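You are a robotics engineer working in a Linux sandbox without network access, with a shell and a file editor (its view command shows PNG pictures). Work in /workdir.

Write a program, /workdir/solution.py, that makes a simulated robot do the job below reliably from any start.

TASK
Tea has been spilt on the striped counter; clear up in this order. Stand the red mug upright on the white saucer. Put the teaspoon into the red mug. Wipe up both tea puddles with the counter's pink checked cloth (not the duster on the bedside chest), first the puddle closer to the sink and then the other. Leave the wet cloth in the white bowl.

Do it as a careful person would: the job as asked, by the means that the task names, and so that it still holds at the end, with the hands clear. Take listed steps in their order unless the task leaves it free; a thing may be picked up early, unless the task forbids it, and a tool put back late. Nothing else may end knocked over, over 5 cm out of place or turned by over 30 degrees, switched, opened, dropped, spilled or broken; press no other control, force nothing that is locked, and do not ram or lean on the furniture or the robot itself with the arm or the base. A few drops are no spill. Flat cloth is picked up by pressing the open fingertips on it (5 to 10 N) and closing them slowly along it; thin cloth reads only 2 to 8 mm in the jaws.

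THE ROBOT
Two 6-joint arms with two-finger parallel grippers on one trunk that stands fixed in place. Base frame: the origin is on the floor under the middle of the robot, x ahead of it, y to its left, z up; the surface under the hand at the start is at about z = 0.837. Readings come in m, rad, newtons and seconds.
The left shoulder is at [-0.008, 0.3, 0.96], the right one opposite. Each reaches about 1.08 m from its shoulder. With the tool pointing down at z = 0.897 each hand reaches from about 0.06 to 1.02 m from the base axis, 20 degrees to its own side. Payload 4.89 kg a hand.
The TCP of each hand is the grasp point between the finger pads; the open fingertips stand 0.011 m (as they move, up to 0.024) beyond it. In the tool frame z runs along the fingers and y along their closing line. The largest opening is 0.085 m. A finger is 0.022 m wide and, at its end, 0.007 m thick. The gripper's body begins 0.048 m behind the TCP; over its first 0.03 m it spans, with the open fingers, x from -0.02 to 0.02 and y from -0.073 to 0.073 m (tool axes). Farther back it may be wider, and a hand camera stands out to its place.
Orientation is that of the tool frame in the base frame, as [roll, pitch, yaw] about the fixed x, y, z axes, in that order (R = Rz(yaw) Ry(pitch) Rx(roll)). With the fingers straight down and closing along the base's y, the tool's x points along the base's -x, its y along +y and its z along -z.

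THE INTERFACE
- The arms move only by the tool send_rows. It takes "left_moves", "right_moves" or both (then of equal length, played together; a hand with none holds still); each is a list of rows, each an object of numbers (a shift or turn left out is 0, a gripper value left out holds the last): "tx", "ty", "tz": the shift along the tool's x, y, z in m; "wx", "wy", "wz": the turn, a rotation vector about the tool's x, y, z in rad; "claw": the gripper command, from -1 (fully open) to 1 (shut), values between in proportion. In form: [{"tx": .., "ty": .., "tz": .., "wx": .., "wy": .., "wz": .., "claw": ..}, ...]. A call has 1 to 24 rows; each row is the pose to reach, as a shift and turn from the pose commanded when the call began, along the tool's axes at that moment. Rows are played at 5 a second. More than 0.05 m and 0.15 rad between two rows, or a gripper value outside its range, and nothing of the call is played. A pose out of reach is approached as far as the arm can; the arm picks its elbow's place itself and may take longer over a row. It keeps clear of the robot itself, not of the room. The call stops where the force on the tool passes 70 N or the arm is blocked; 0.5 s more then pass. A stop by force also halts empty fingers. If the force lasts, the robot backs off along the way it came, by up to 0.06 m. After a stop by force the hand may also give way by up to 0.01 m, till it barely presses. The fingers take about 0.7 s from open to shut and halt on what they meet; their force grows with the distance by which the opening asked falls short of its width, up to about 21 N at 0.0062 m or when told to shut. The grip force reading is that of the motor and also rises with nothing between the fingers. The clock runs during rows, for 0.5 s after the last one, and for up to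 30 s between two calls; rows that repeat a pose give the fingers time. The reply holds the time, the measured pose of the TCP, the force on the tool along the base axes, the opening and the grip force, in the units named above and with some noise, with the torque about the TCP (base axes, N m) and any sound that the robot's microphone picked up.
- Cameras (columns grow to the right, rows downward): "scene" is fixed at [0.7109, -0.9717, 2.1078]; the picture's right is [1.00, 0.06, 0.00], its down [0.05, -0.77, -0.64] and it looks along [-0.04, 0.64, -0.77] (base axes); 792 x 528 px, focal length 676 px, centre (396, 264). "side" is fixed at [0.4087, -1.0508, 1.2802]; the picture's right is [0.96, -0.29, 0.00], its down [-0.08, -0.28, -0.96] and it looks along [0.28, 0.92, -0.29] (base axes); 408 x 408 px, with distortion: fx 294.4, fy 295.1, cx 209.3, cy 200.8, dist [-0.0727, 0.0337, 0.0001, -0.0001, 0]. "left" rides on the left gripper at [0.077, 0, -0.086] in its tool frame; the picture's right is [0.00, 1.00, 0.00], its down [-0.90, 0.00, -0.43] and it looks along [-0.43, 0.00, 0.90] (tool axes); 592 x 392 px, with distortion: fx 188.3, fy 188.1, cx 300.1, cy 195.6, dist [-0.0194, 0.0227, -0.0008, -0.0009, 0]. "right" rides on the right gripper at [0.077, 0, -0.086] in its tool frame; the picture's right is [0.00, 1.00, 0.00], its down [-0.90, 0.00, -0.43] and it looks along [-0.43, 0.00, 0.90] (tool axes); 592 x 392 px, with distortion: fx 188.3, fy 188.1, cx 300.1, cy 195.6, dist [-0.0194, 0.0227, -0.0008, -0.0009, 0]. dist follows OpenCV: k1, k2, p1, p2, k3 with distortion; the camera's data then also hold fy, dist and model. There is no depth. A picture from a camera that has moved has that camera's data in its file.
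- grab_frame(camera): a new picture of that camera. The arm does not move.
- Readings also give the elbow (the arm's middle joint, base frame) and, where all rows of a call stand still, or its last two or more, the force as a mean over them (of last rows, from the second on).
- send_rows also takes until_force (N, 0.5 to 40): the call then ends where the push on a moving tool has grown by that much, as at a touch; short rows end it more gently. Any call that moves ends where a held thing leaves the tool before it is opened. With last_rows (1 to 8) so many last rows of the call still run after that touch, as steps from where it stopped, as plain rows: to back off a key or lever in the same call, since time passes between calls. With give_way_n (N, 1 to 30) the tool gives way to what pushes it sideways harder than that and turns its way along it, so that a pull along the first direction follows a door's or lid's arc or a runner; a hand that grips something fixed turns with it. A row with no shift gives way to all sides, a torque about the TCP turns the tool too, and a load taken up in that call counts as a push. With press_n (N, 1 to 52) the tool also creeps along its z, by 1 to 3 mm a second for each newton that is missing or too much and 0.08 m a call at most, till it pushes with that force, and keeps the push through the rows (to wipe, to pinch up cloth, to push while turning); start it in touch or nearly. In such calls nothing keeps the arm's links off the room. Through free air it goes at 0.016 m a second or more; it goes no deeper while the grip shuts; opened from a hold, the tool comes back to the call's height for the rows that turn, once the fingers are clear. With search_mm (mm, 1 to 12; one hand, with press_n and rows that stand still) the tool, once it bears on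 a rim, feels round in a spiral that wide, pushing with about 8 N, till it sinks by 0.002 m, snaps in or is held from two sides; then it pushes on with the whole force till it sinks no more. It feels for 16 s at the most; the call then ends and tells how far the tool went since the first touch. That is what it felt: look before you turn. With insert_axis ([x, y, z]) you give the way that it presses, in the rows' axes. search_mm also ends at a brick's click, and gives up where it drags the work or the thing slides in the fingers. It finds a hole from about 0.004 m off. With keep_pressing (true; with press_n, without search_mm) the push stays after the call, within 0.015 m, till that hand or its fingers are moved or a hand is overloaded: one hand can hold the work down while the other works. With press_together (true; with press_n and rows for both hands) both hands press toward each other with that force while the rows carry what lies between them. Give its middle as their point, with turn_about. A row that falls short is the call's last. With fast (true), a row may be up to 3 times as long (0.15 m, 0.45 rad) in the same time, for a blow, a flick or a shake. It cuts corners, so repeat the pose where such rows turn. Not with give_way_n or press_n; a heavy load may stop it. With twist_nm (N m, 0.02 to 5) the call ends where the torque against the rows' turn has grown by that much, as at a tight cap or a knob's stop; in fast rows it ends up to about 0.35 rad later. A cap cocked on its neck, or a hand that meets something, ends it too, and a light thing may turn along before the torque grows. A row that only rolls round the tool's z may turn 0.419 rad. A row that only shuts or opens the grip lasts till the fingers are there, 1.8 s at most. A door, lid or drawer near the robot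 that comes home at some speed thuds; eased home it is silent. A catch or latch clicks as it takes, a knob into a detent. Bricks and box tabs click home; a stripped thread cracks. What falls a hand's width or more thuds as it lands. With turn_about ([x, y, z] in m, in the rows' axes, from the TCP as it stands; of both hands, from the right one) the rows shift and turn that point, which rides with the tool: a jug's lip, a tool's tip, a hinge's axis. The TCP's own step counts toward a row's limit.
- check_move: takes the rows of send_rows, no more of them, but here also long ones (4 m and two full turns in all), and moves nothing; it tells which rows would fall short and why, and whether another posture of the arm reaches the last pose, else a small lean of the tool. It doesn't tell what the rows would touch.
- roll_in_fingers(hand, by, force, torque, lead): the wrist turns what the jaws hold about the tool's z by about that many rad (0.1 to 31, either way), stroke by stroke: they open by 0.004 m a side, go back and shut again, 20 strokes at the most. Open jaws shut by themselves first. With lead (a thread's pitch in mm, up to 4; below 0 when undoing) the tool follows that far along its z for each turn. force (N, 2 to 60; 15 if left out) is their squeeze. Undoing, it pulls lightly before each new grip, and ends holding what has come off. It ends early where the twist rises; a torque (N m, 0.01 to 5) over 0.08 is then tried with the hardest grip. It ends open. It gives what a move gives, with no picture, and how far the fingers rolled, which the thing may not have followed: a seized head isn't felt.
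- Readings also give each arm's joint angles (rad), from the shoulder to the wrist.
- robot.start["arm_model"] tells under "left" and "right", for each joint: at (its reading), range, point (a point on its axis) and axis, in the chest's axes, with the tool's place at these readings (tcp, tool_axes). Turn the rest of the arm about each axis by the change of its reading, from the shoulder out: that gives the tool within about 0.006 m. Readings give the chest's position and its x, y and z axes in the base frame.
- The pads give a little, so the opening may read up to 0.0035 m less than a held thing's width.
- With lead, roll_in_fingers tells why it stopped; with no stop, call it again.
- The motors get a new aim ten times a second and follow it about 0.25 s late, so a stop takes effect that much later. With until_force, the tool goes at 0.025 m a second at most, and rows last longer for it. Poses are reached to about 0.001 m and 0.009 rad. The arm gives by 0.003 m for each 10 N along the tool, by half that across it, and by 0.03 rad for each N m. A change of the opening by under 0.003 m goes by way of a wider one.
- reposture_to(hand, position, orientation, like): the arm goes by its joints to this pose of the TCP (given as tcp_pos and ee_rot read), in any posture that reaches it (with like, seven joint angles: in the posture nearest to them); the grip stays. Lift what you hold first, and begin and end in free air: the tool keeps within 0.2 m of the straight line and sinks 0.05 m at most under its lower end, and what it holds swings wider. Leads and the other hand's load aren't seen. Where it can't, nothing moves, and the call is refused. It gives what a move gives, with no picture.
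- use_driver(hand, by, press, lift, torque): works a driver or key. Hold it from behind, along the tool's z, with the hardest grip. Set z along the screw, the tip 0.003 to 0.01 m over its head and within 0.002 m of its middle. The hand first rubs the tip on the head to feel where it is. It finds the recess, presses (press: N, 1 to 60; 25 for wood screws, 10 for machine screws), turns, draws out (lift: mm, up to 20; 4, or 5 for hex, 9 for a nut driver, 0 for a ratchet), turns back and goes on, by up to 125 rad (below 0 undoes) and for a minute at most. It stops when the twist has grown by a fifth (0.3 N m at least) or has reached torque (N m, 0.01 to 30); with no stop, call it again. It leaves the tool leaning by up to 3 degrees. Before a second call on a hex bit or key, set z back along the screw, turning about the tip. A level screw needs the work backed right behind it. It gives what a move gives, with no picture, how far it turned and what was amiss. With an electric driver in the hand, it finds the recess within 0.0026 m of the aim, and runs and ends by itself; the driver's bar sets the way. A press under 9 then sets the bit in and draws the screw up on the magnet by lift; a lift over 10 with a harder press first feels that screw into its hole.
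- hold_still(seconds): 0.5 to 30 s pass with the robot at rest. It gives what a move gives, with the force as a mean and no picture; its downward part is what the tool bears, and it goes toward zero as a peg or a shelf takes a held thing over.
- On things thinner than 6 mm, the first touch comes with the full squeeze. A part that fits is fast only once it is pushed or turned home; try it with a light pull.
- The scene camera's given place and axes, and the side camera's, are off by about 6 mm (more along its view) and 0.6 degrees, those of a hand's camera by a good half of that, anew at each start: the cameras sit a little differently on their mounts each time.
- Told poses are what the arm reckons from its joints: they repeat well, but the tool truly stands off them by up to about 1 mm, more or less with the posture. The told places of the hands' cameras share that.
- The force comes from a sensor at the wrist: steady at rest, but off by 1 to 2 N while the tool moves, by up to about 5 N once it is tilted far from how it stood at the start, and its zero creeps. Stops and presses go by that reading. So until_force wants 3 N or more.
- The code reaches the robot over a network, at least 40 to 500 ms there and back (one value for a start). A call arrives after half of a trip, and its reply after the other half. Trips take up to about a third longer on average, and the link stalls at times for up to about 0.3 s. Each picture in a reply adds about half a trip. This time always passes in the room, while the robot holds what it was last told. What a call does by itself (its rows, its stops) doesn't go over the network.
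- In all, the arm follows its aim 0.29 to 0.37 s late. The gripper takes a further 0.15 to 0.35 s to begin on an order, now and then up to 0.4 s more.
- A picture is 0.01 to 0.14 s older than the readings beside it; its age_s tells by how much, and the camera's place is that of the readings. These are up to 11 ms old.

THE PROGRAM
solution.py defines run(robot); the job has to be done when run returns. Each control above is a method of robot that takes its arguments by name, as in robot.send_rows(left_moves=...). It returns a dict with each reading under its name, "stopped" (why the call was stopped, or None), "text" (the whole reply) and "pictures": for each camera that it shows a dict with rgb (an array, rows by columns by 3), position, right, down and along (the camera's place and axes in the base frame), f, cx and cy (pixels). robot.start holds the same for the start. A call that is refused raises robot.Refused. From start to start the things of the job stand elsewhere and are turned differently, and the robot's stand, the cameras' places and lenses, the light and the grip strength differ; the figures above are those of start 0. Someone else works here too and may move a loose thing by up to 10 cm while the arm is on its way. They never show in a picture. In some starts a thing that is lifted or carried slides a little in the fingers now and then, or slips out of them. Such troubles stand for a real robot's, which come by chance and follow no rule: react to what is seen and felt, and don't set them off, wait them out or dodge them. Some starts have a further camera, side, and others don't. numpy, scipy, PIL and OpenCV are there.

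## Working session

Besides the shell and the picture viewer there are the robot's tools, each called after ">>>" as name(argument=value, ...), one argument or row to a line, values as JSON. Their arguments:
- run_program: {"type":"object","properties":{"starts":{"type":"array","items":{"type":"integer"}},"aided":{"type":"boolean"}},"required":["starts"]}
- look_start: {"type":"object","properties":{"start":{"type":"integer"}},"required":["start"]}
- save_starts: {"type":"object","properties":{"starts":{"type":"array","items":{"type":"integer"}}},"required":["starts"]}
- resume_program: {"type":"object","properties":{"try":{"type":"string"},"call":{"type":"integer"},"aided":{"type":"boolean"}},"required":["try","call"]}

Start 0 reads:
clock: 0.0
left_tcp_pos: [0.3788, 0.0837, 1.222]
left_ee_rot: [-3.142, 0.0, 3.142]
left_force: [0.0, 0.0, 0.0]
left_torque: [0.0, 0.0, 0.0]
left_opening: 0.0851
left_grip_force: 0.1
left_joint angles: [0.518, -0.094, 0.0, 1.457, 1.363, 1.571, 0.518]
left_elbow: [0.0221, 0.4338, 1.3828]
right_tcp_pos: [0.5728, -0.4071, 1.1829]
right_ee_rot: [3.141, 0.0, 3.142]
right_force: [0.0, 0.0, 0.0]
right_torque: [0.0, 0.0, 0.0]
right_opening: 0.0851
right_grip_force: 0.1
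right_joint angles: [-0.239, 0.012, 0.0, 1.457, 1.47, 1.571, -0.239]
right_elbow: [0.0669, -0.414, 1.385]
chest position: [-0.0002, 0.0001, 0.9599]
chest axes: [[1.0, 0.0, 0.0], [0.0, 1.0, 0.0], [0.0, 0.0, 1.0]]
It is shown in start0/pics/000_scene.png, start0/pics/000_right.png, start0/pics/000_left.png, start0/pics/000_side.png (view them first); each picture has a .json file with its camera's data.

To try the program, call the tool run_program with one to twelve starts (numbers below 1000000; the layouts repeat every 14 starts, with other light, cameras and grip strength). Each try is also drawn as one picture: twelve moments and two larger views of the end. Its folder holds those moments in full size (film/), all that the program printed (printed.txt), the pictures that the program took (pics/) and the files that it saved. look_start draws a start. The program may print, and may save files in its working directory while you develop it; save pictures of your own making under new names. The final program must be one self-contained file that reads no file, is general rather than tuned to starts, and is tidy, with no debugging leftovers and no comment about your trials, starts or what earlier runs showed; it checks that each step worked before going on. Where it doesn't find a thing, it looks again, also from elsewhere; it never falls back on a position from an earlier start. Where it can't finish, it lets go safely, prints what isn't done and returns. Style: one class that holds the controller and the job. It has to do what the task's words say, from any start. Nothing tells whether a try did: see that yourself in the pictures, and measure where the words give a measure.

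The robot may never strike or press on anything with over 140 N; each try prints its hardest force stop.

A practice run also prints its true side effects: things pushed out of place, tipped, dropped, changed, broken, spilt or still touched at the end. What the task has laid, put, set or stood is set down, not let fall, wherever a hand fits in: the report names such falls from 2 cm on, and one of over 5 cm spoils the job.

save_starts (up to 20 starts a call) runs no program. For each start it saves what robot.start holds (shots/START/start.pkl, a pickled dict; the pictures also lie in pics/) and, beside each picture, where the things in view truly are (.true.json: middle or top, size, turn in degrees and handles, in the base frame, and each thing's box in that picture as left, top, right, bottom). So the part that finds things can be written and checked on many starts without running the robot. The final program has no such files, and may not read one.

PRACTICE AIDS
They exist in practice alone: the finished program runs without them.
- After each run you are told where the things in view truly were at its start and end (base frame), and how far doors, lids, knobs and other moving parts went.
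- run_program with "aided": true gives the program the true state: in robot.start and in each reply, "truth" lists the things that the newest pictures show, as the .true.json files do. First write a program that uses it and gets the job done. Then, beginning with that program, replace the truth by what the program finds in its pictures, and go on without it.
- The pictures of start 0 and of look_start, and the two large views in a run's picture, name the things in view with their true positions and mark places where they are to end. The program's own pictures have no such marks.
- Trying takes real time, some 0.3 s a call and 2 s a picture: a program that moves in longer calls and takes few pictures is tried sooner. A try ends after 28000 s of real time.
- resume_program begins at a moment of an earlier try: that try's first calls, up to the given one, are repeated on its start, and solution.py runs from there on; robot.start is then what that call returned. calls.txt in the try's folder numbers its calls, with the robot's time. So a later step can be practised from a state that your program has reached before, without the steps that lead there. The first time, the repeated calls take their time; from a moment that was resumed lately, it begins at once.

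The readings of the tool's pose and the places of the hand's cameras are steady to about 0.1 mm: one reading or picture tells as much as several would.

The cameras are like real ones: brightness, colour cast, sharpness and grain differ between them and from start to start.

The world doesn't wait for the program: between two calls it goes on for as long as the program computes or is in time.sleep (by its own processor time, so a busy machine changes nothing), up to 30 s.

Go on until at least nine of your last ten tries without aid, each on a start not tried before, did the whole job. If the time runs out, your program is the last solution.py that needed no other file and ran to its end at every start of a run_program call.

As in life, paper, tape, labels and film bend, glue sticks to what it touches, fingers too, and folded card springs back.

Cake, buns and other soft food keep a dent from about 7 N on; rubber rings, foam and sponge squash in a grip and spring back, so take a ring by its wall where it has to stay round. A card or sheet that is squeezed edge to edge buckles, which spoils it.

```bash
cd /workdir; ls -laR . | head -50; cat start0/pics/*.json; nproc; python3 -V
```

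```text
.:
total 16
drwxr-xr-x  4 agent agent 4096 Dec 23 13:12 .
drwxr-xr-x 22 root  root  4096 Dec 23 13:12 ..
drwxr-xr-x  2 agent agent 4096 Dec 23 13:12 pics
drwxr-xr-x  3 agent agent 4096 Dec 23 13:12 start0

./pics:
total 8
drwxr-xr-x 2 agent agent 4096 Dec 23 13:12 .
drwxr-xr-x 4 agent agent 4096 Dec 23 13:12 ..

./start0:
total 12
drwxr-xr-x 3 agent agent 4096 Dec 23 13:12 .
drwxr-xr-x 4 agent agent 4096 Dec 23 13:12 ..
drwxr-xr-x 2 agent agent 4096 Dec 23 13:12 pics

./start0/pics:
total 1680
drwxr-xr-x 2 agent agent   4096 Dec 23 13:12 .
drwxr-xr-x 3 agent agent   4096 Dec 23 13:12 ..
-rw-r--r-- 1 agent agent    276 Jan  1  1970 000_left.json
-rw-r--r-- 1 agent agent 368007 Jan  1  1970 000_left.png
-rw-r--r-- 1 agent agent    277 Jan  1  1970 000_right.json
-rw-r--r-- 1 agent agent 376041 Jan  1  1970 000_right.png
-rw-r--r-- 1 agent agent    194 Jan  1  1970 000_scene.json
-rw-r--r-- 1 agent agent 650263 Jan  1  1970 000_scene.png
-rw-r--r-- 1 agent agent    276 Jan  1  1970 000_side.json
-rw-r--r-- 1 agent agent 295703 Jan  1  1970 000_side.png
{"position": [0.3025, 0.0841, 1.3083], "right": [-0.0002, 1.0, 0.0011], "down": [0.9025, -0.0003, 0.4308], "along": [0.4308, 0.0011, -0.9025], "f": 188.3, "cx": 300.1, "cy": 195.6, "fy": 188.1, "dist": [-0.0194, 0.0227, -0.0008, -0.0009, 0], "model": "radial", "age_s": 0.029}{"position": [0.4969, -0.4078, 1.2696], "right": [-0.0004, 1.0, 0.0017], "down": [0.9021, -0.0004, 0.4315], "along": [0.4315, 0.0017, -0.9021], "f": 188.3, "cx": 300.1, "cy": 195.6, "fy": 188.1, "dist": [-0.0194, 0.0227, -0.0008, -0.0009, 0], "model": "radial", "age_s": 0.025}{"position": [0.7109, -0.9717, 2.1078], "right": [0.998, 0.0626, 0.0], "down": [0.0481, -0.768, -0.6386], "along": [-0.04, 0.6374, -0.7695], "f": 675.8, "cx": 396.0, "cy": 264.0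, "age_s": 0.087}{"position": [0.4087, -1.0508, 1.2802], "right": [0.957, -0.2901, 0.0], "down": [-0.0846, -0.2792, -0.9565], "along": [0.2775, 0.9154, -0.2918], "f": 294.4, "cx": 209.3, "cy": 200.8, "fy": 295.1, "dist": [-0.0727, 0.0337, 0.0001, -0.0001, 0], "model": "radial", "age_s": 0.09}2
Python 3.13.15
```

View /workdir/start0/pics/000_scene.png

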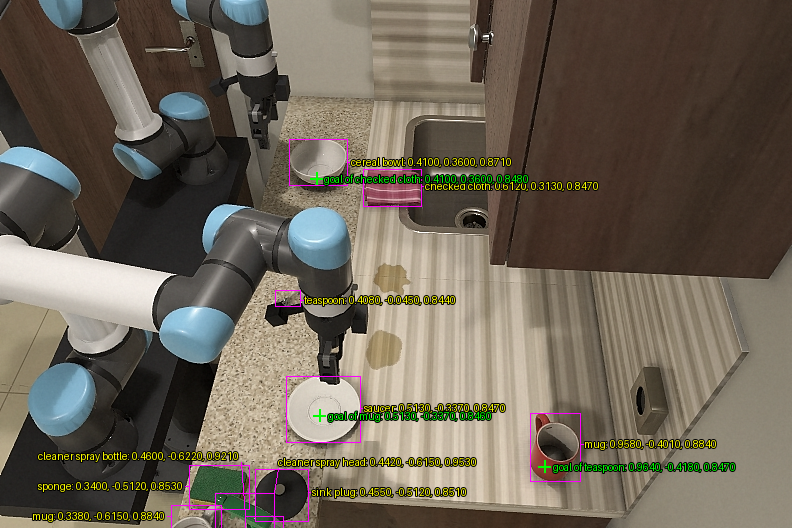

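View /workdir/start0/pics/000_right.png

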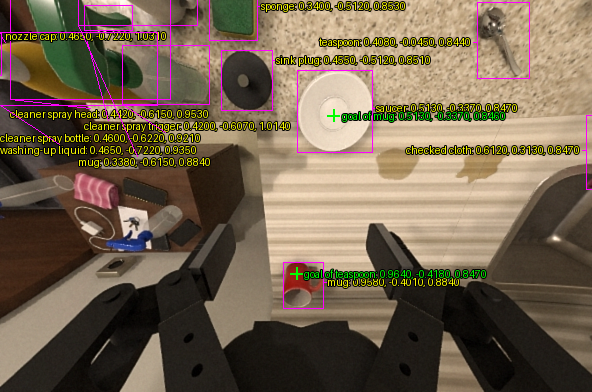

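View /workdir/start0/pics/000_left.png

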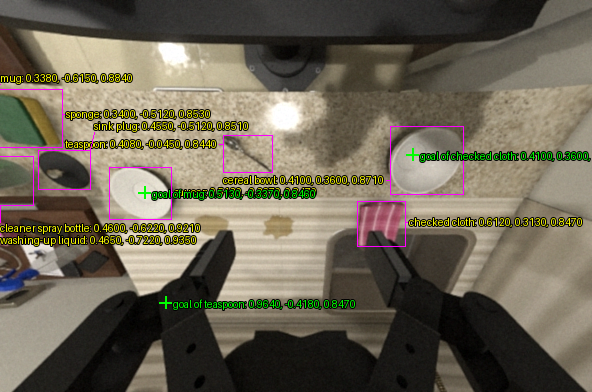

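View /workdir/start0/pics/000_side.png

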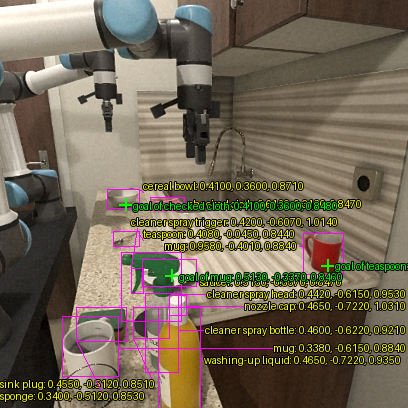

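>>> save_starts(
  starts=[0,1,2,3,4,5,6,7,8,9,10,11,12,13,14,15,16,17,18,19],
)

```text
shots/0: start.pkl, pics/000_scene.true.json, pics/000_right.true.json, pics/000_left.true.json, pics/000_side.true.json
shots/1: start.pkl, pics/000_scene.true.json, pics/000_right.true.json, pics/000_left.true.json, pics/000_side.true.json
shots/2: start.pkl, pics/000_scene.true.json, pics/000_right.true.json, pics/000_left.true.json, pics/000_side.true.json
shots/3: start.pkl, pics/000_scene.true.json, pics/000_right.true.json, pics/000_left.true.json, pics/000_side.true.json
shots/4: start.pkl, pics/000_scene.true.json, pics/000_right.true.json, pics/000_left.true.json, pics/000_side.true.json
shots/5: start.pkl, pics/000_scene.true.json, pics/000_right.true.json, pics/000_left.true.json, pics/000_side.true.json
shots/6: start.pkl, pics/000_scene.true.json, pics/000_right.true.json, pics/000_left.true.json, pics/000_side.true.json
shots/7: start.pkl, pics/000_scene.true.json, pics/000_right.true.json, pics/000_left.true.json, pics/000_side.true.json
shots/8: start.pkl, pics/000_scene.true.json, pics/000_right.true.json, pics/000_left.true.json, pics/000_side.true.json
shots/9: start.pkl, pics/000_scene.true.json, pics/000_right.true.json, pics/000_left.true.json, pics/000_side.true.json
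shots/10: start.pkl, pics/000_scene.true.json, pics/000_right.true.json, pics/000_left.true.json, pics/000_side.true.json
shots/11: start.pkl, pics/000_scene.true.json, pics/000_right.true.json, pics/000_left.true.json, pics/000_side.true.json
shots/12: start.pkl, pics/000_scene.true.json, pics/000_right.true.json, pics/000_left.true.json, pics/000_side.true.json
shots/13: start.pkl, pics/000_scene.true.json, pics/000_right.true.json, pics/000_left.true.json, pics/000_side.true.json
shots/14: start.pkl, pics/000_scene.true.json, pics/000_right.true.json, pics/000_left.true.json, pics/000_side.true.json
shots/15: start.pkl, pics/000_scene.true.json, pics/000_right.true.json, pics/000_left.true.json, pics/000_side.true.json
shots/16: start.pkl, pics/000_scene.true.json, pics/000_right.true.json, pics/000_left.true.json, pics/000_side.true.json
shots/17: start.pkl, pics/000_scene.true.json, pics/000_right.true.json, pics/000_left.true.json, pics/000_side.true.json
shots/18: start.pkl, pics/000_scene.true.json, pics/000_right.true.json, pics/000_left.true.json, pics/000_side.true.json
shots/19: start.pkl, pics/000_scene.true.json, pics/000_right.true.json, pics/000_left.true.json, pics/000_side.true.json
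```

```bash
cd /workdir; ls shots/0 shots/0/pics; cat shots/0/pics/000_scene.true.json; echo; cat shots/0/pics/000_right.true.json; python3 -c "
import pickle
d=pickle.load(open('shots/0/start.pkl','rb'))
for k,v in d.items():
    if k=='pictures':
        for c,p in v.items(): print(c,{a:(b if a!='rgb' else b.shape) for a,b in p.items()})
    else: print(k,':',v)
"
```

```text
shots/0:
pics
start.pkl

shots/0/pics:
000_left.json
000_left.png
000_left.true.json
000_right.json
000_right.png
000_right.true.json
000_scene.json
000_scene.png
000_scene.true.json
000_side.json
000_side.png
000_side.true.json
{"time_s": 0.0, "things": [{"name": "mug", "centre": [0.958, -0.401, 0.884], "size": [0.116, 0.078, 0.095], "yaw": 109.0, "tilt": 0, "foot_top_z": [0.837, 0.932], "handles": [[0.941, -0.35, 0.892]], "box": [530, 413, 580, 481]}, {"name": "saucer", "centre": [0.513, -0.337, 0.847], "size": [0.15, 0.148, 0.02], "yaw": 176.0, "tilt": 0, "foot_top_z": [0.837, 0.857], "box": [286, 376, 360, 442]}, {"name": "teaspoon", "centre": [0.408, -0.045, 0.844], "size": [0.14, 0.029, 0.014], "yaw": -129.0, "tilt": 0, "foot_top_z": [0.837, 0.851], "handles": [[0.42, -0.03, 0.844]], "box": [275, 290, 300, 306]}, {"name": "checked cloth", "centre": [0.612, 0.313, 0.847], "corners": [[0.685, 0.261, 0.849], [0.673, 0.368, 0.85], [0.54, 0.367, 0.86], [0.549, 0.252, 0.84]], "top_z": 0.861, "own_corners": [[0.541, 0.263, 0.848], [0.537, 0.345, 0.842], [0.537, 0.347, 0.855], [0.534, 0.28, 0.852]], "lies_open": 0.19, "box": [363, 169, 421, 206]}, {"name": "cereal bowl", "centre": [0.41, 0.36, 0.871], "size": [0.15, 0.148, 0.068], "yaw": 35.0, "tilt": 0, "foot_top_z": [0.837, 0.905], "box": [289, 139, 347, 185]}, {"name": "cleaner spray head", "centre": [0.442, -0.615, 0.953], "size": [0.096, 0.035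, 0.206], "yaw": -20.0, "tilt": 0, "foot_top_z": [0.85, 1.056], "box": [215, 493, 274, 528]}, {"name": "cleaner spray trigger", "centre": [0.42, -0.607, 1.014], "handles": [[0.416, -0.606, 1.002]], "moves": "turns", "axis": [-0.34, -0.94, 0.0], "pivot": [0.422, -0.608, 1.038], "now": -0.0, "shut_open": [0.0, 22.0]}, {"name": "nozzle cap", "centre": [0.465, -0.722, 1.031], "size": [0.021, 0.021, 0.016], "yaw": -110.0, "tilt": 0, "foot_top_z": [1.023, 1.039]}, {"name": "cleaner spray bottle", "centre": [0.46, -0.622, 0.921], "size": [0.068, 0.066, 0.168], "yaw": -20.0, "tilt": 0, "foot_top_z": [0.837, 1.005], "box": [245, 516, 283, 528]}, {"name": "sink plug", "centre": [0.455, -0.512, 0.851], "size": [0.1, 0.1, 0.028], "yaw": -90.0, "tilt": 0, "foot_top_z": [0.837, 0.865], "handles": [[0.455, -0.512, 0.86]], "box": [255, 469, 308, 521]}, {"name": "sponge", "centre": [0.34, -0.512, 0.853], "corners": [[0.388, -0.487, 0.84], [0.299, -0.478, 0.84], [0.292, -0.537, 0.84], [0.381, -0.546, 0.866]], "top_z": 0.869, "box": [189, 465, 249, 509]}, {"name": "washing-up liquid", "centre": [0.465, -0.722, 0.935], "size": [0.06, 0.06, 0.196], "yaw": -110.0, "tilt": 0, "foot_top_z": [0.837, 1.033]}, {"name": "mug", "centre": [0.338, -0.615, 0.884], "size": [0.116, 0.078, 0.095], "yaw": 70.0, "tilt": 0, "foot_top_z": [0.837, 0.932], "handles": [[0.356, -0.565, 0.892]], "box": [171, 505, 221, 528]}]}
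{"time_s": 0.0, "things": [{"name": "mug", "centre": [0.958, -0.401, 0.884], "size": [0.116, 0.078, 0.095], "yaw": 109.0, "tilt": 0, "foot_top_z": [0.837, 0.932], "handles": [[0.941, -0.35, 0.892]], "box": [283, 262, 323, 308]}, {"name": "saucer", "centre": [0.513, -0.337, 0.847], "size": [0.15, 0.148, 0.02], "yaw": 176.0, "tilt": 0, "foot_top_z": [0.837, 0.857], "box": [297, 70, 372, 152]}, {"name": "teaspoon", "centre": [0.408, -0.045, 0.844], "size": [0.14, 0.029, 0.014], "yaw": -129.0, "tilt": 0, "foot_top_z": [0.837, 0.851], "handles": [[0.42, -0.03, 0.844]], "box": [477, 2, 529, 78]}, {"name": "checked cloth", "centre": [0.612, 0.313, 0.847], "corners": [[0.685, 0.261, 0.849], [0.673, 0.368, 0.85], [0.54, 0.367, 0.86], [0.549, 0.252, 0.84]], "top_z": 0.861, "own_corners": [[0.541, 0.263, 0.848], [0.537, 0.345, 0.842], [0.537, 0.347, 0.855], [0.534, 0.28, 0.852]], "lies_open": 0.19, "box": [586, 115, 674, 189]}, {"name": "cereal bowl", "centre": [0.41, 0.36, 0.871], "size": [0.15, 0.148, 0.068], "yaw": 35.0, "tilt": 0, "foot_top_z": [0.837, 0.905]}, {"name": "cleaner spray head", "centre": [0.442, -0.615, 0.953], "size": [0.096, 0.035, 0.206], "yaw": -20.0, "tilt": 0, "foot_top_z": [0.85, 1.056], "box": [10, -54, 170, 99]}, {"name": "cleaner spray trigger", "centre": [0.42, -0.607, 1.014], "handles": [[0.416, -0.606, 1.002]], "moves": "turns", "axis": [-0.34, -0.94, 0.0], "pivot": [0.422, -0.608, 1.038], "now": -0.0, "shut_open": [0.0, 22.0], "box": [84, 5, 132, 30]}, {"name": "nozzle cap", "centre": [0.465, -0.722, 1.031], "size": [0.021, 0.021, 0.016], "yaw": -110.0, "tilt": 0, "foot_top_z": [1.023, 1.039], "box": [-80, 33, 1, 75]}, {"name": "cleaner spray bottle", "centre": [0.46, -0.622, 0.921], "size": [0.068, 0.066, 0.168], "yaw": -20.0, "tilt": 0, "foot_top_z":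 [0.837, 1.005], "box": [122, 45, 209, 104]}, {"name": "sink plug", "centre": [0.455, -0.512, 0.851], "size": [0.1, 0.1, 0.028], "yaw": -90.0, "tilt": 0, "foot_top_z": [0.837, 0.865], "handles": [[0.455, -0.512, 0.86]], "box": [221, 50, 272, 110]}, {"name": "sponge", "centre": [0.34, -0.512, 0.853], "corners": [[0.388, -0.487, 0.84], [0.299, -0.478, 0.84], [0.292, -0.537, 0.84], [0.381, -0.546, 0.866]], "top_z": 0.869, "box": [209, -25, 257, 40]}, {"name": "washing-up liquid", "centre": [0.465, -0.722, 0.935], "size": [0.06, 0.06, 0.196], "yaw": -110.0, "tilt": 0, "foot_top_z": [0.837, 1.033], "box": [-39, 32, 157, 105]}, {"name": "mug", "centre": [0.338, -0.615, 0.884], "size": [0.116, 0.078, 0.095], "yaw": 70.0, "tilt": 0, "foot_top_z": [0.837, 0.932], "handles": [[0.356, -0.565, 0.892]], "box": [78, -40, 197, 25]}]}stopped : None
text : clock: 0.0
left_tcp_pos: [0.3788, 0.0837, 1.222]
left_ee_rot: [-3.142, 0.0, 3.142]
left_force: [0.0, 0.0, 0.0]
left_torque: [0.0, 0.0, 0.0]
left_opening: 0.0851
left_grip_force: 0.1
left_joint angles: [0.518, -0.094, 0.0, 1.457, 1.363, 1.571, 0.518]
left_elbow: [0.0221, 0.4338, 1.3828]
right_tcp_pos: [0.5728, -0.4071, 1.1829]
right_ee_rot: [3.141, 0.0, 3.142]
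right_force: [0.0, 0.0, 0.0]
right_torque: [0.0, 0.0, 0.0]
right_opening: 0.0851
right_grip_force: 0.1
right_joint angles: [-0.239, 0.012, 0.0, 1.457, 1.47, 1.571, -0.239]
right_elbow: [0.0669, -0.414, 1.385]
chest position: [-0.0002, 0.0001, 0.9599]
chest axes: [[1.0, 0.0, 0.0], [0.0, 1.0, 0.0], [0.0, 0.0, 1.0]]
clock : 0.0
left_tcp_pos : [0.3788, 0.0837, 1.222]
left_ee_rot : [-3.142, 0.0, 3.142]
left_force : [0.0, 0.0, 0.0]
left_torque : [0.0, 0.0, 0.0]
left_opening : 0.0851
left_grip_force : 0.1
left_joint angles : [0.518, -0.094, 0.0, 1.457, 1.363, 1.571, 0.518]
left_elbow : [0.0221, 0.4338, 1.3828]
right_tcp_pos : [0.5728, -0.4071, 1.1829]
right_ee_rot : [3.141, 0.0, 3.142]
right_force : [0.0, 0.0, 0.0]
right_torque : [0.0, 0.0, 0.0]
right_opening : 0.0851
right_grip_force : 0.1
right_joint angles : [-0.239, 0.012, 0.0, 1.457, 1.47, 1.571, -0.239]
right_elbow : [0.0669, -0.414, 1.385]
chest position : [-0.0002, 0.0001, 0.9599]
chest axes : [[1.0, 0.0, 0.0], [0.0, 1.0, 0.0], [0.0, 0.0, 1.0]]
scene {'position': array([ 0.7109, -0.9717,  2.1078]), 'right': array([0.998 , 0.0626, 0.    ]), 'down': array([ 0.0481, -0.768 , -0.6386]), 'along': array([-0.04  ,  0.6374, -0.7695]), 'f': 675.8, 'cx': 396.0, 'cy': 264.0, 'age_s': 0.087, 'rgb': (528, 792, 3)}
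right {'position': array([ 0.4969, -0.4078,  1.2696]), 'right': array([-4.0e-04,  1.0e+00,  1.7e-03]), 'down': array([ 9.021e-01, -4.000e-04,  4.315e-01]), 'along': array([ 0.4315,  0.0017, -0.9021]), 'f': 188.3, 'cx': 300.1, 'cy': 195.6, 'fy': 188.1, 'dist': array([-0.0194,  0.0227, -0.0008, -0.0009,  0.    ]), 'model': 'radial', 'age_s': 0.025, 'rgb': (392, 592, 3)}
left {'position': array([0.3025, 0.0841, 1.3083]), 'right': array([-2.0e-04,  1.0e+00,  1.1e-03]), 'down': array([ 9.025e-01, -3.000e-04,  4.308e-01]), 'along': array([ 0.4308,  0.0011, -0.9025]), 'f': 188.3, 'cx': 300.1, 'cy': 195.6, 'fy': 188.1, 'dist': array([-0.0194,  0.0227, -0.0008, -0.0009,  0.    ]), 'model': 'radial', 'age_s': 0.029, 'rgb': (392, 592, 3)}
side {'position': array([ 0.4087, -1.0508,  1.2802]), 'right': array([ 0.957 , -0.2901,  0.    ]), 'down': array([-0.0846, -0.2792, -0.9565]), 'along': array([ 0.2775,  0.9154, -0.2918]), 'f': 294.4, 'cx': 209.3, 'cy': 200.8, 'fy': 295.1, 'dist': array([-0.0727,  0.0337,  0.0001, -0.0001,  0.    ]), 'model': 'radial', 'age_s': 0.09, 'rgb': (408, 408, 3)}
arm_model : {'left': {'at': [0.51871, -0.09425, 0.0, 1.457, 1.36275, 1.57062, 0.51801], 'range': [[-2.96706, 2.96706], [-1.65806, 1.95477], [0.0, 0.0], [0.03491, 2.86234], [-1.15192, 4.76475], [-2.96706, 2.96706], [-3.05433, 3.05433]], 'point': [[0.06, 0.42, 0.0], [-0.0084, 0.3001, 0.0], [-0.0084, 0.3001, 0.0], [0.0218, 0.4337, 0.4231], [0.3549, 0.2436, 0.504], [0.292, 0.1333, 0.504], [0.3788, 0.0837, 0.404]], 'axis': [[0.0, 0.0, -1.0], [0.4957, 0.8685, 0.0], [0.0, 0.0, 0.0], [0.4957, 0.8685, 0.0], [-0.4957, -0.8685, 0.0], [0.8685, -0.4957, -0.0001], [0.0002, 0.0001, 1.0]], 'slides': [False, False, False, False, False, False, False], 'tcp': [0.3788, 0.0837, 0.262], 'tool_axes': [[-1.0, 0.0006, 0.0002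], [0.0006, 1.0, -0.0001], [-0.0002, -0.0001, -1.0]]}, 'right': {'at': [-0.23911, 0.01204, 0.0, 1.45735, 1.46939, 1.57045, -0.23911], 'range': [[-2.96706, 2.96706], [-1.65806, 1.95477], [0.0, 0.0], [0.03491, 2.86234], [-1.15192, 4.76475], [-2.96706, 2.96706], [-3.05433, 3.05433]], 'point': [[0.06, -0.42, 0.0], [0.0927, -0.2859, 0.0], [0.0927, -0.2859, 0.0], [0.0666, -0.4144, 0.425], [0.4455, -0.5068, 0.4647], [0.4756, -0.3834, 0.4647], [0.5728, -0.4071, 0.3647]], 'axis': [[0.0, 0.0, 1.0], [0.2369, 0.9715, 0.0], [0.0, 0.0, 0.0], [0.2369, 0.9715, 0.0], [-0.2369, -0.9715, 0.0], [-0.9715, 0.2369, -0.0001], [0.0002, 0.0004, -1.0]], 'slides': [False, False, False, False, False, False, False], 'tcp': [0.5728, -0.407, 0.2227], 'tool_axes': [[-1.0, 0.0001, -0.0002], [0.0001, 1.0, 0.0004], [0.0002, 0.0004, -1.0]]}}
```

```bash
cd /workdir; mkdir -p dev; cat > dev/sheet.py <<'E'
import sys
from PIL import Image, ImageDraw
def sheet(files,out,cols=3,scale=1.0,labels=None):
    ims=[Image.open(f).convert('RGB') if isinstance(f,str) else Image.fromarray(f) for f in files]
    w,h=int(max(i.width for i in ims)*scale),int(max(i.height for i in ims)*scale)
    S=Image.new('RGB',(w*cols,h*((len(ims)+cols-1)//cols)))
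    for k,i in enumerate(ims):
        i=i.resize((int(i.width*scale),int(i.height*scale)),Image.LANCZOS)
        ImageDraw.Draw(i).text((3,3),str(labels[k]) if labels else (files[k] if isinstance(files[k],str) else str(k)),fill=(0,255,255))
        S.paste(i,((k%cols)*w,(k//cols)*h))
    S.save(out)
if __name__=='__main__':
    sheet(sys.argv[4:],sys.argv[1],int(sys.argv[2]),float(sys.argv[3]))
E
python3 dev/sheet.py dev/a.png 2 1 shots/{1,2,3,4,5,6}/pics/000_scene.png; python3 dev/sheet.py dev/b.png 2 1 shots/{7,8,9,10,11,12,13,14}/pics/000_scene.png
```

```text
(no output)
```

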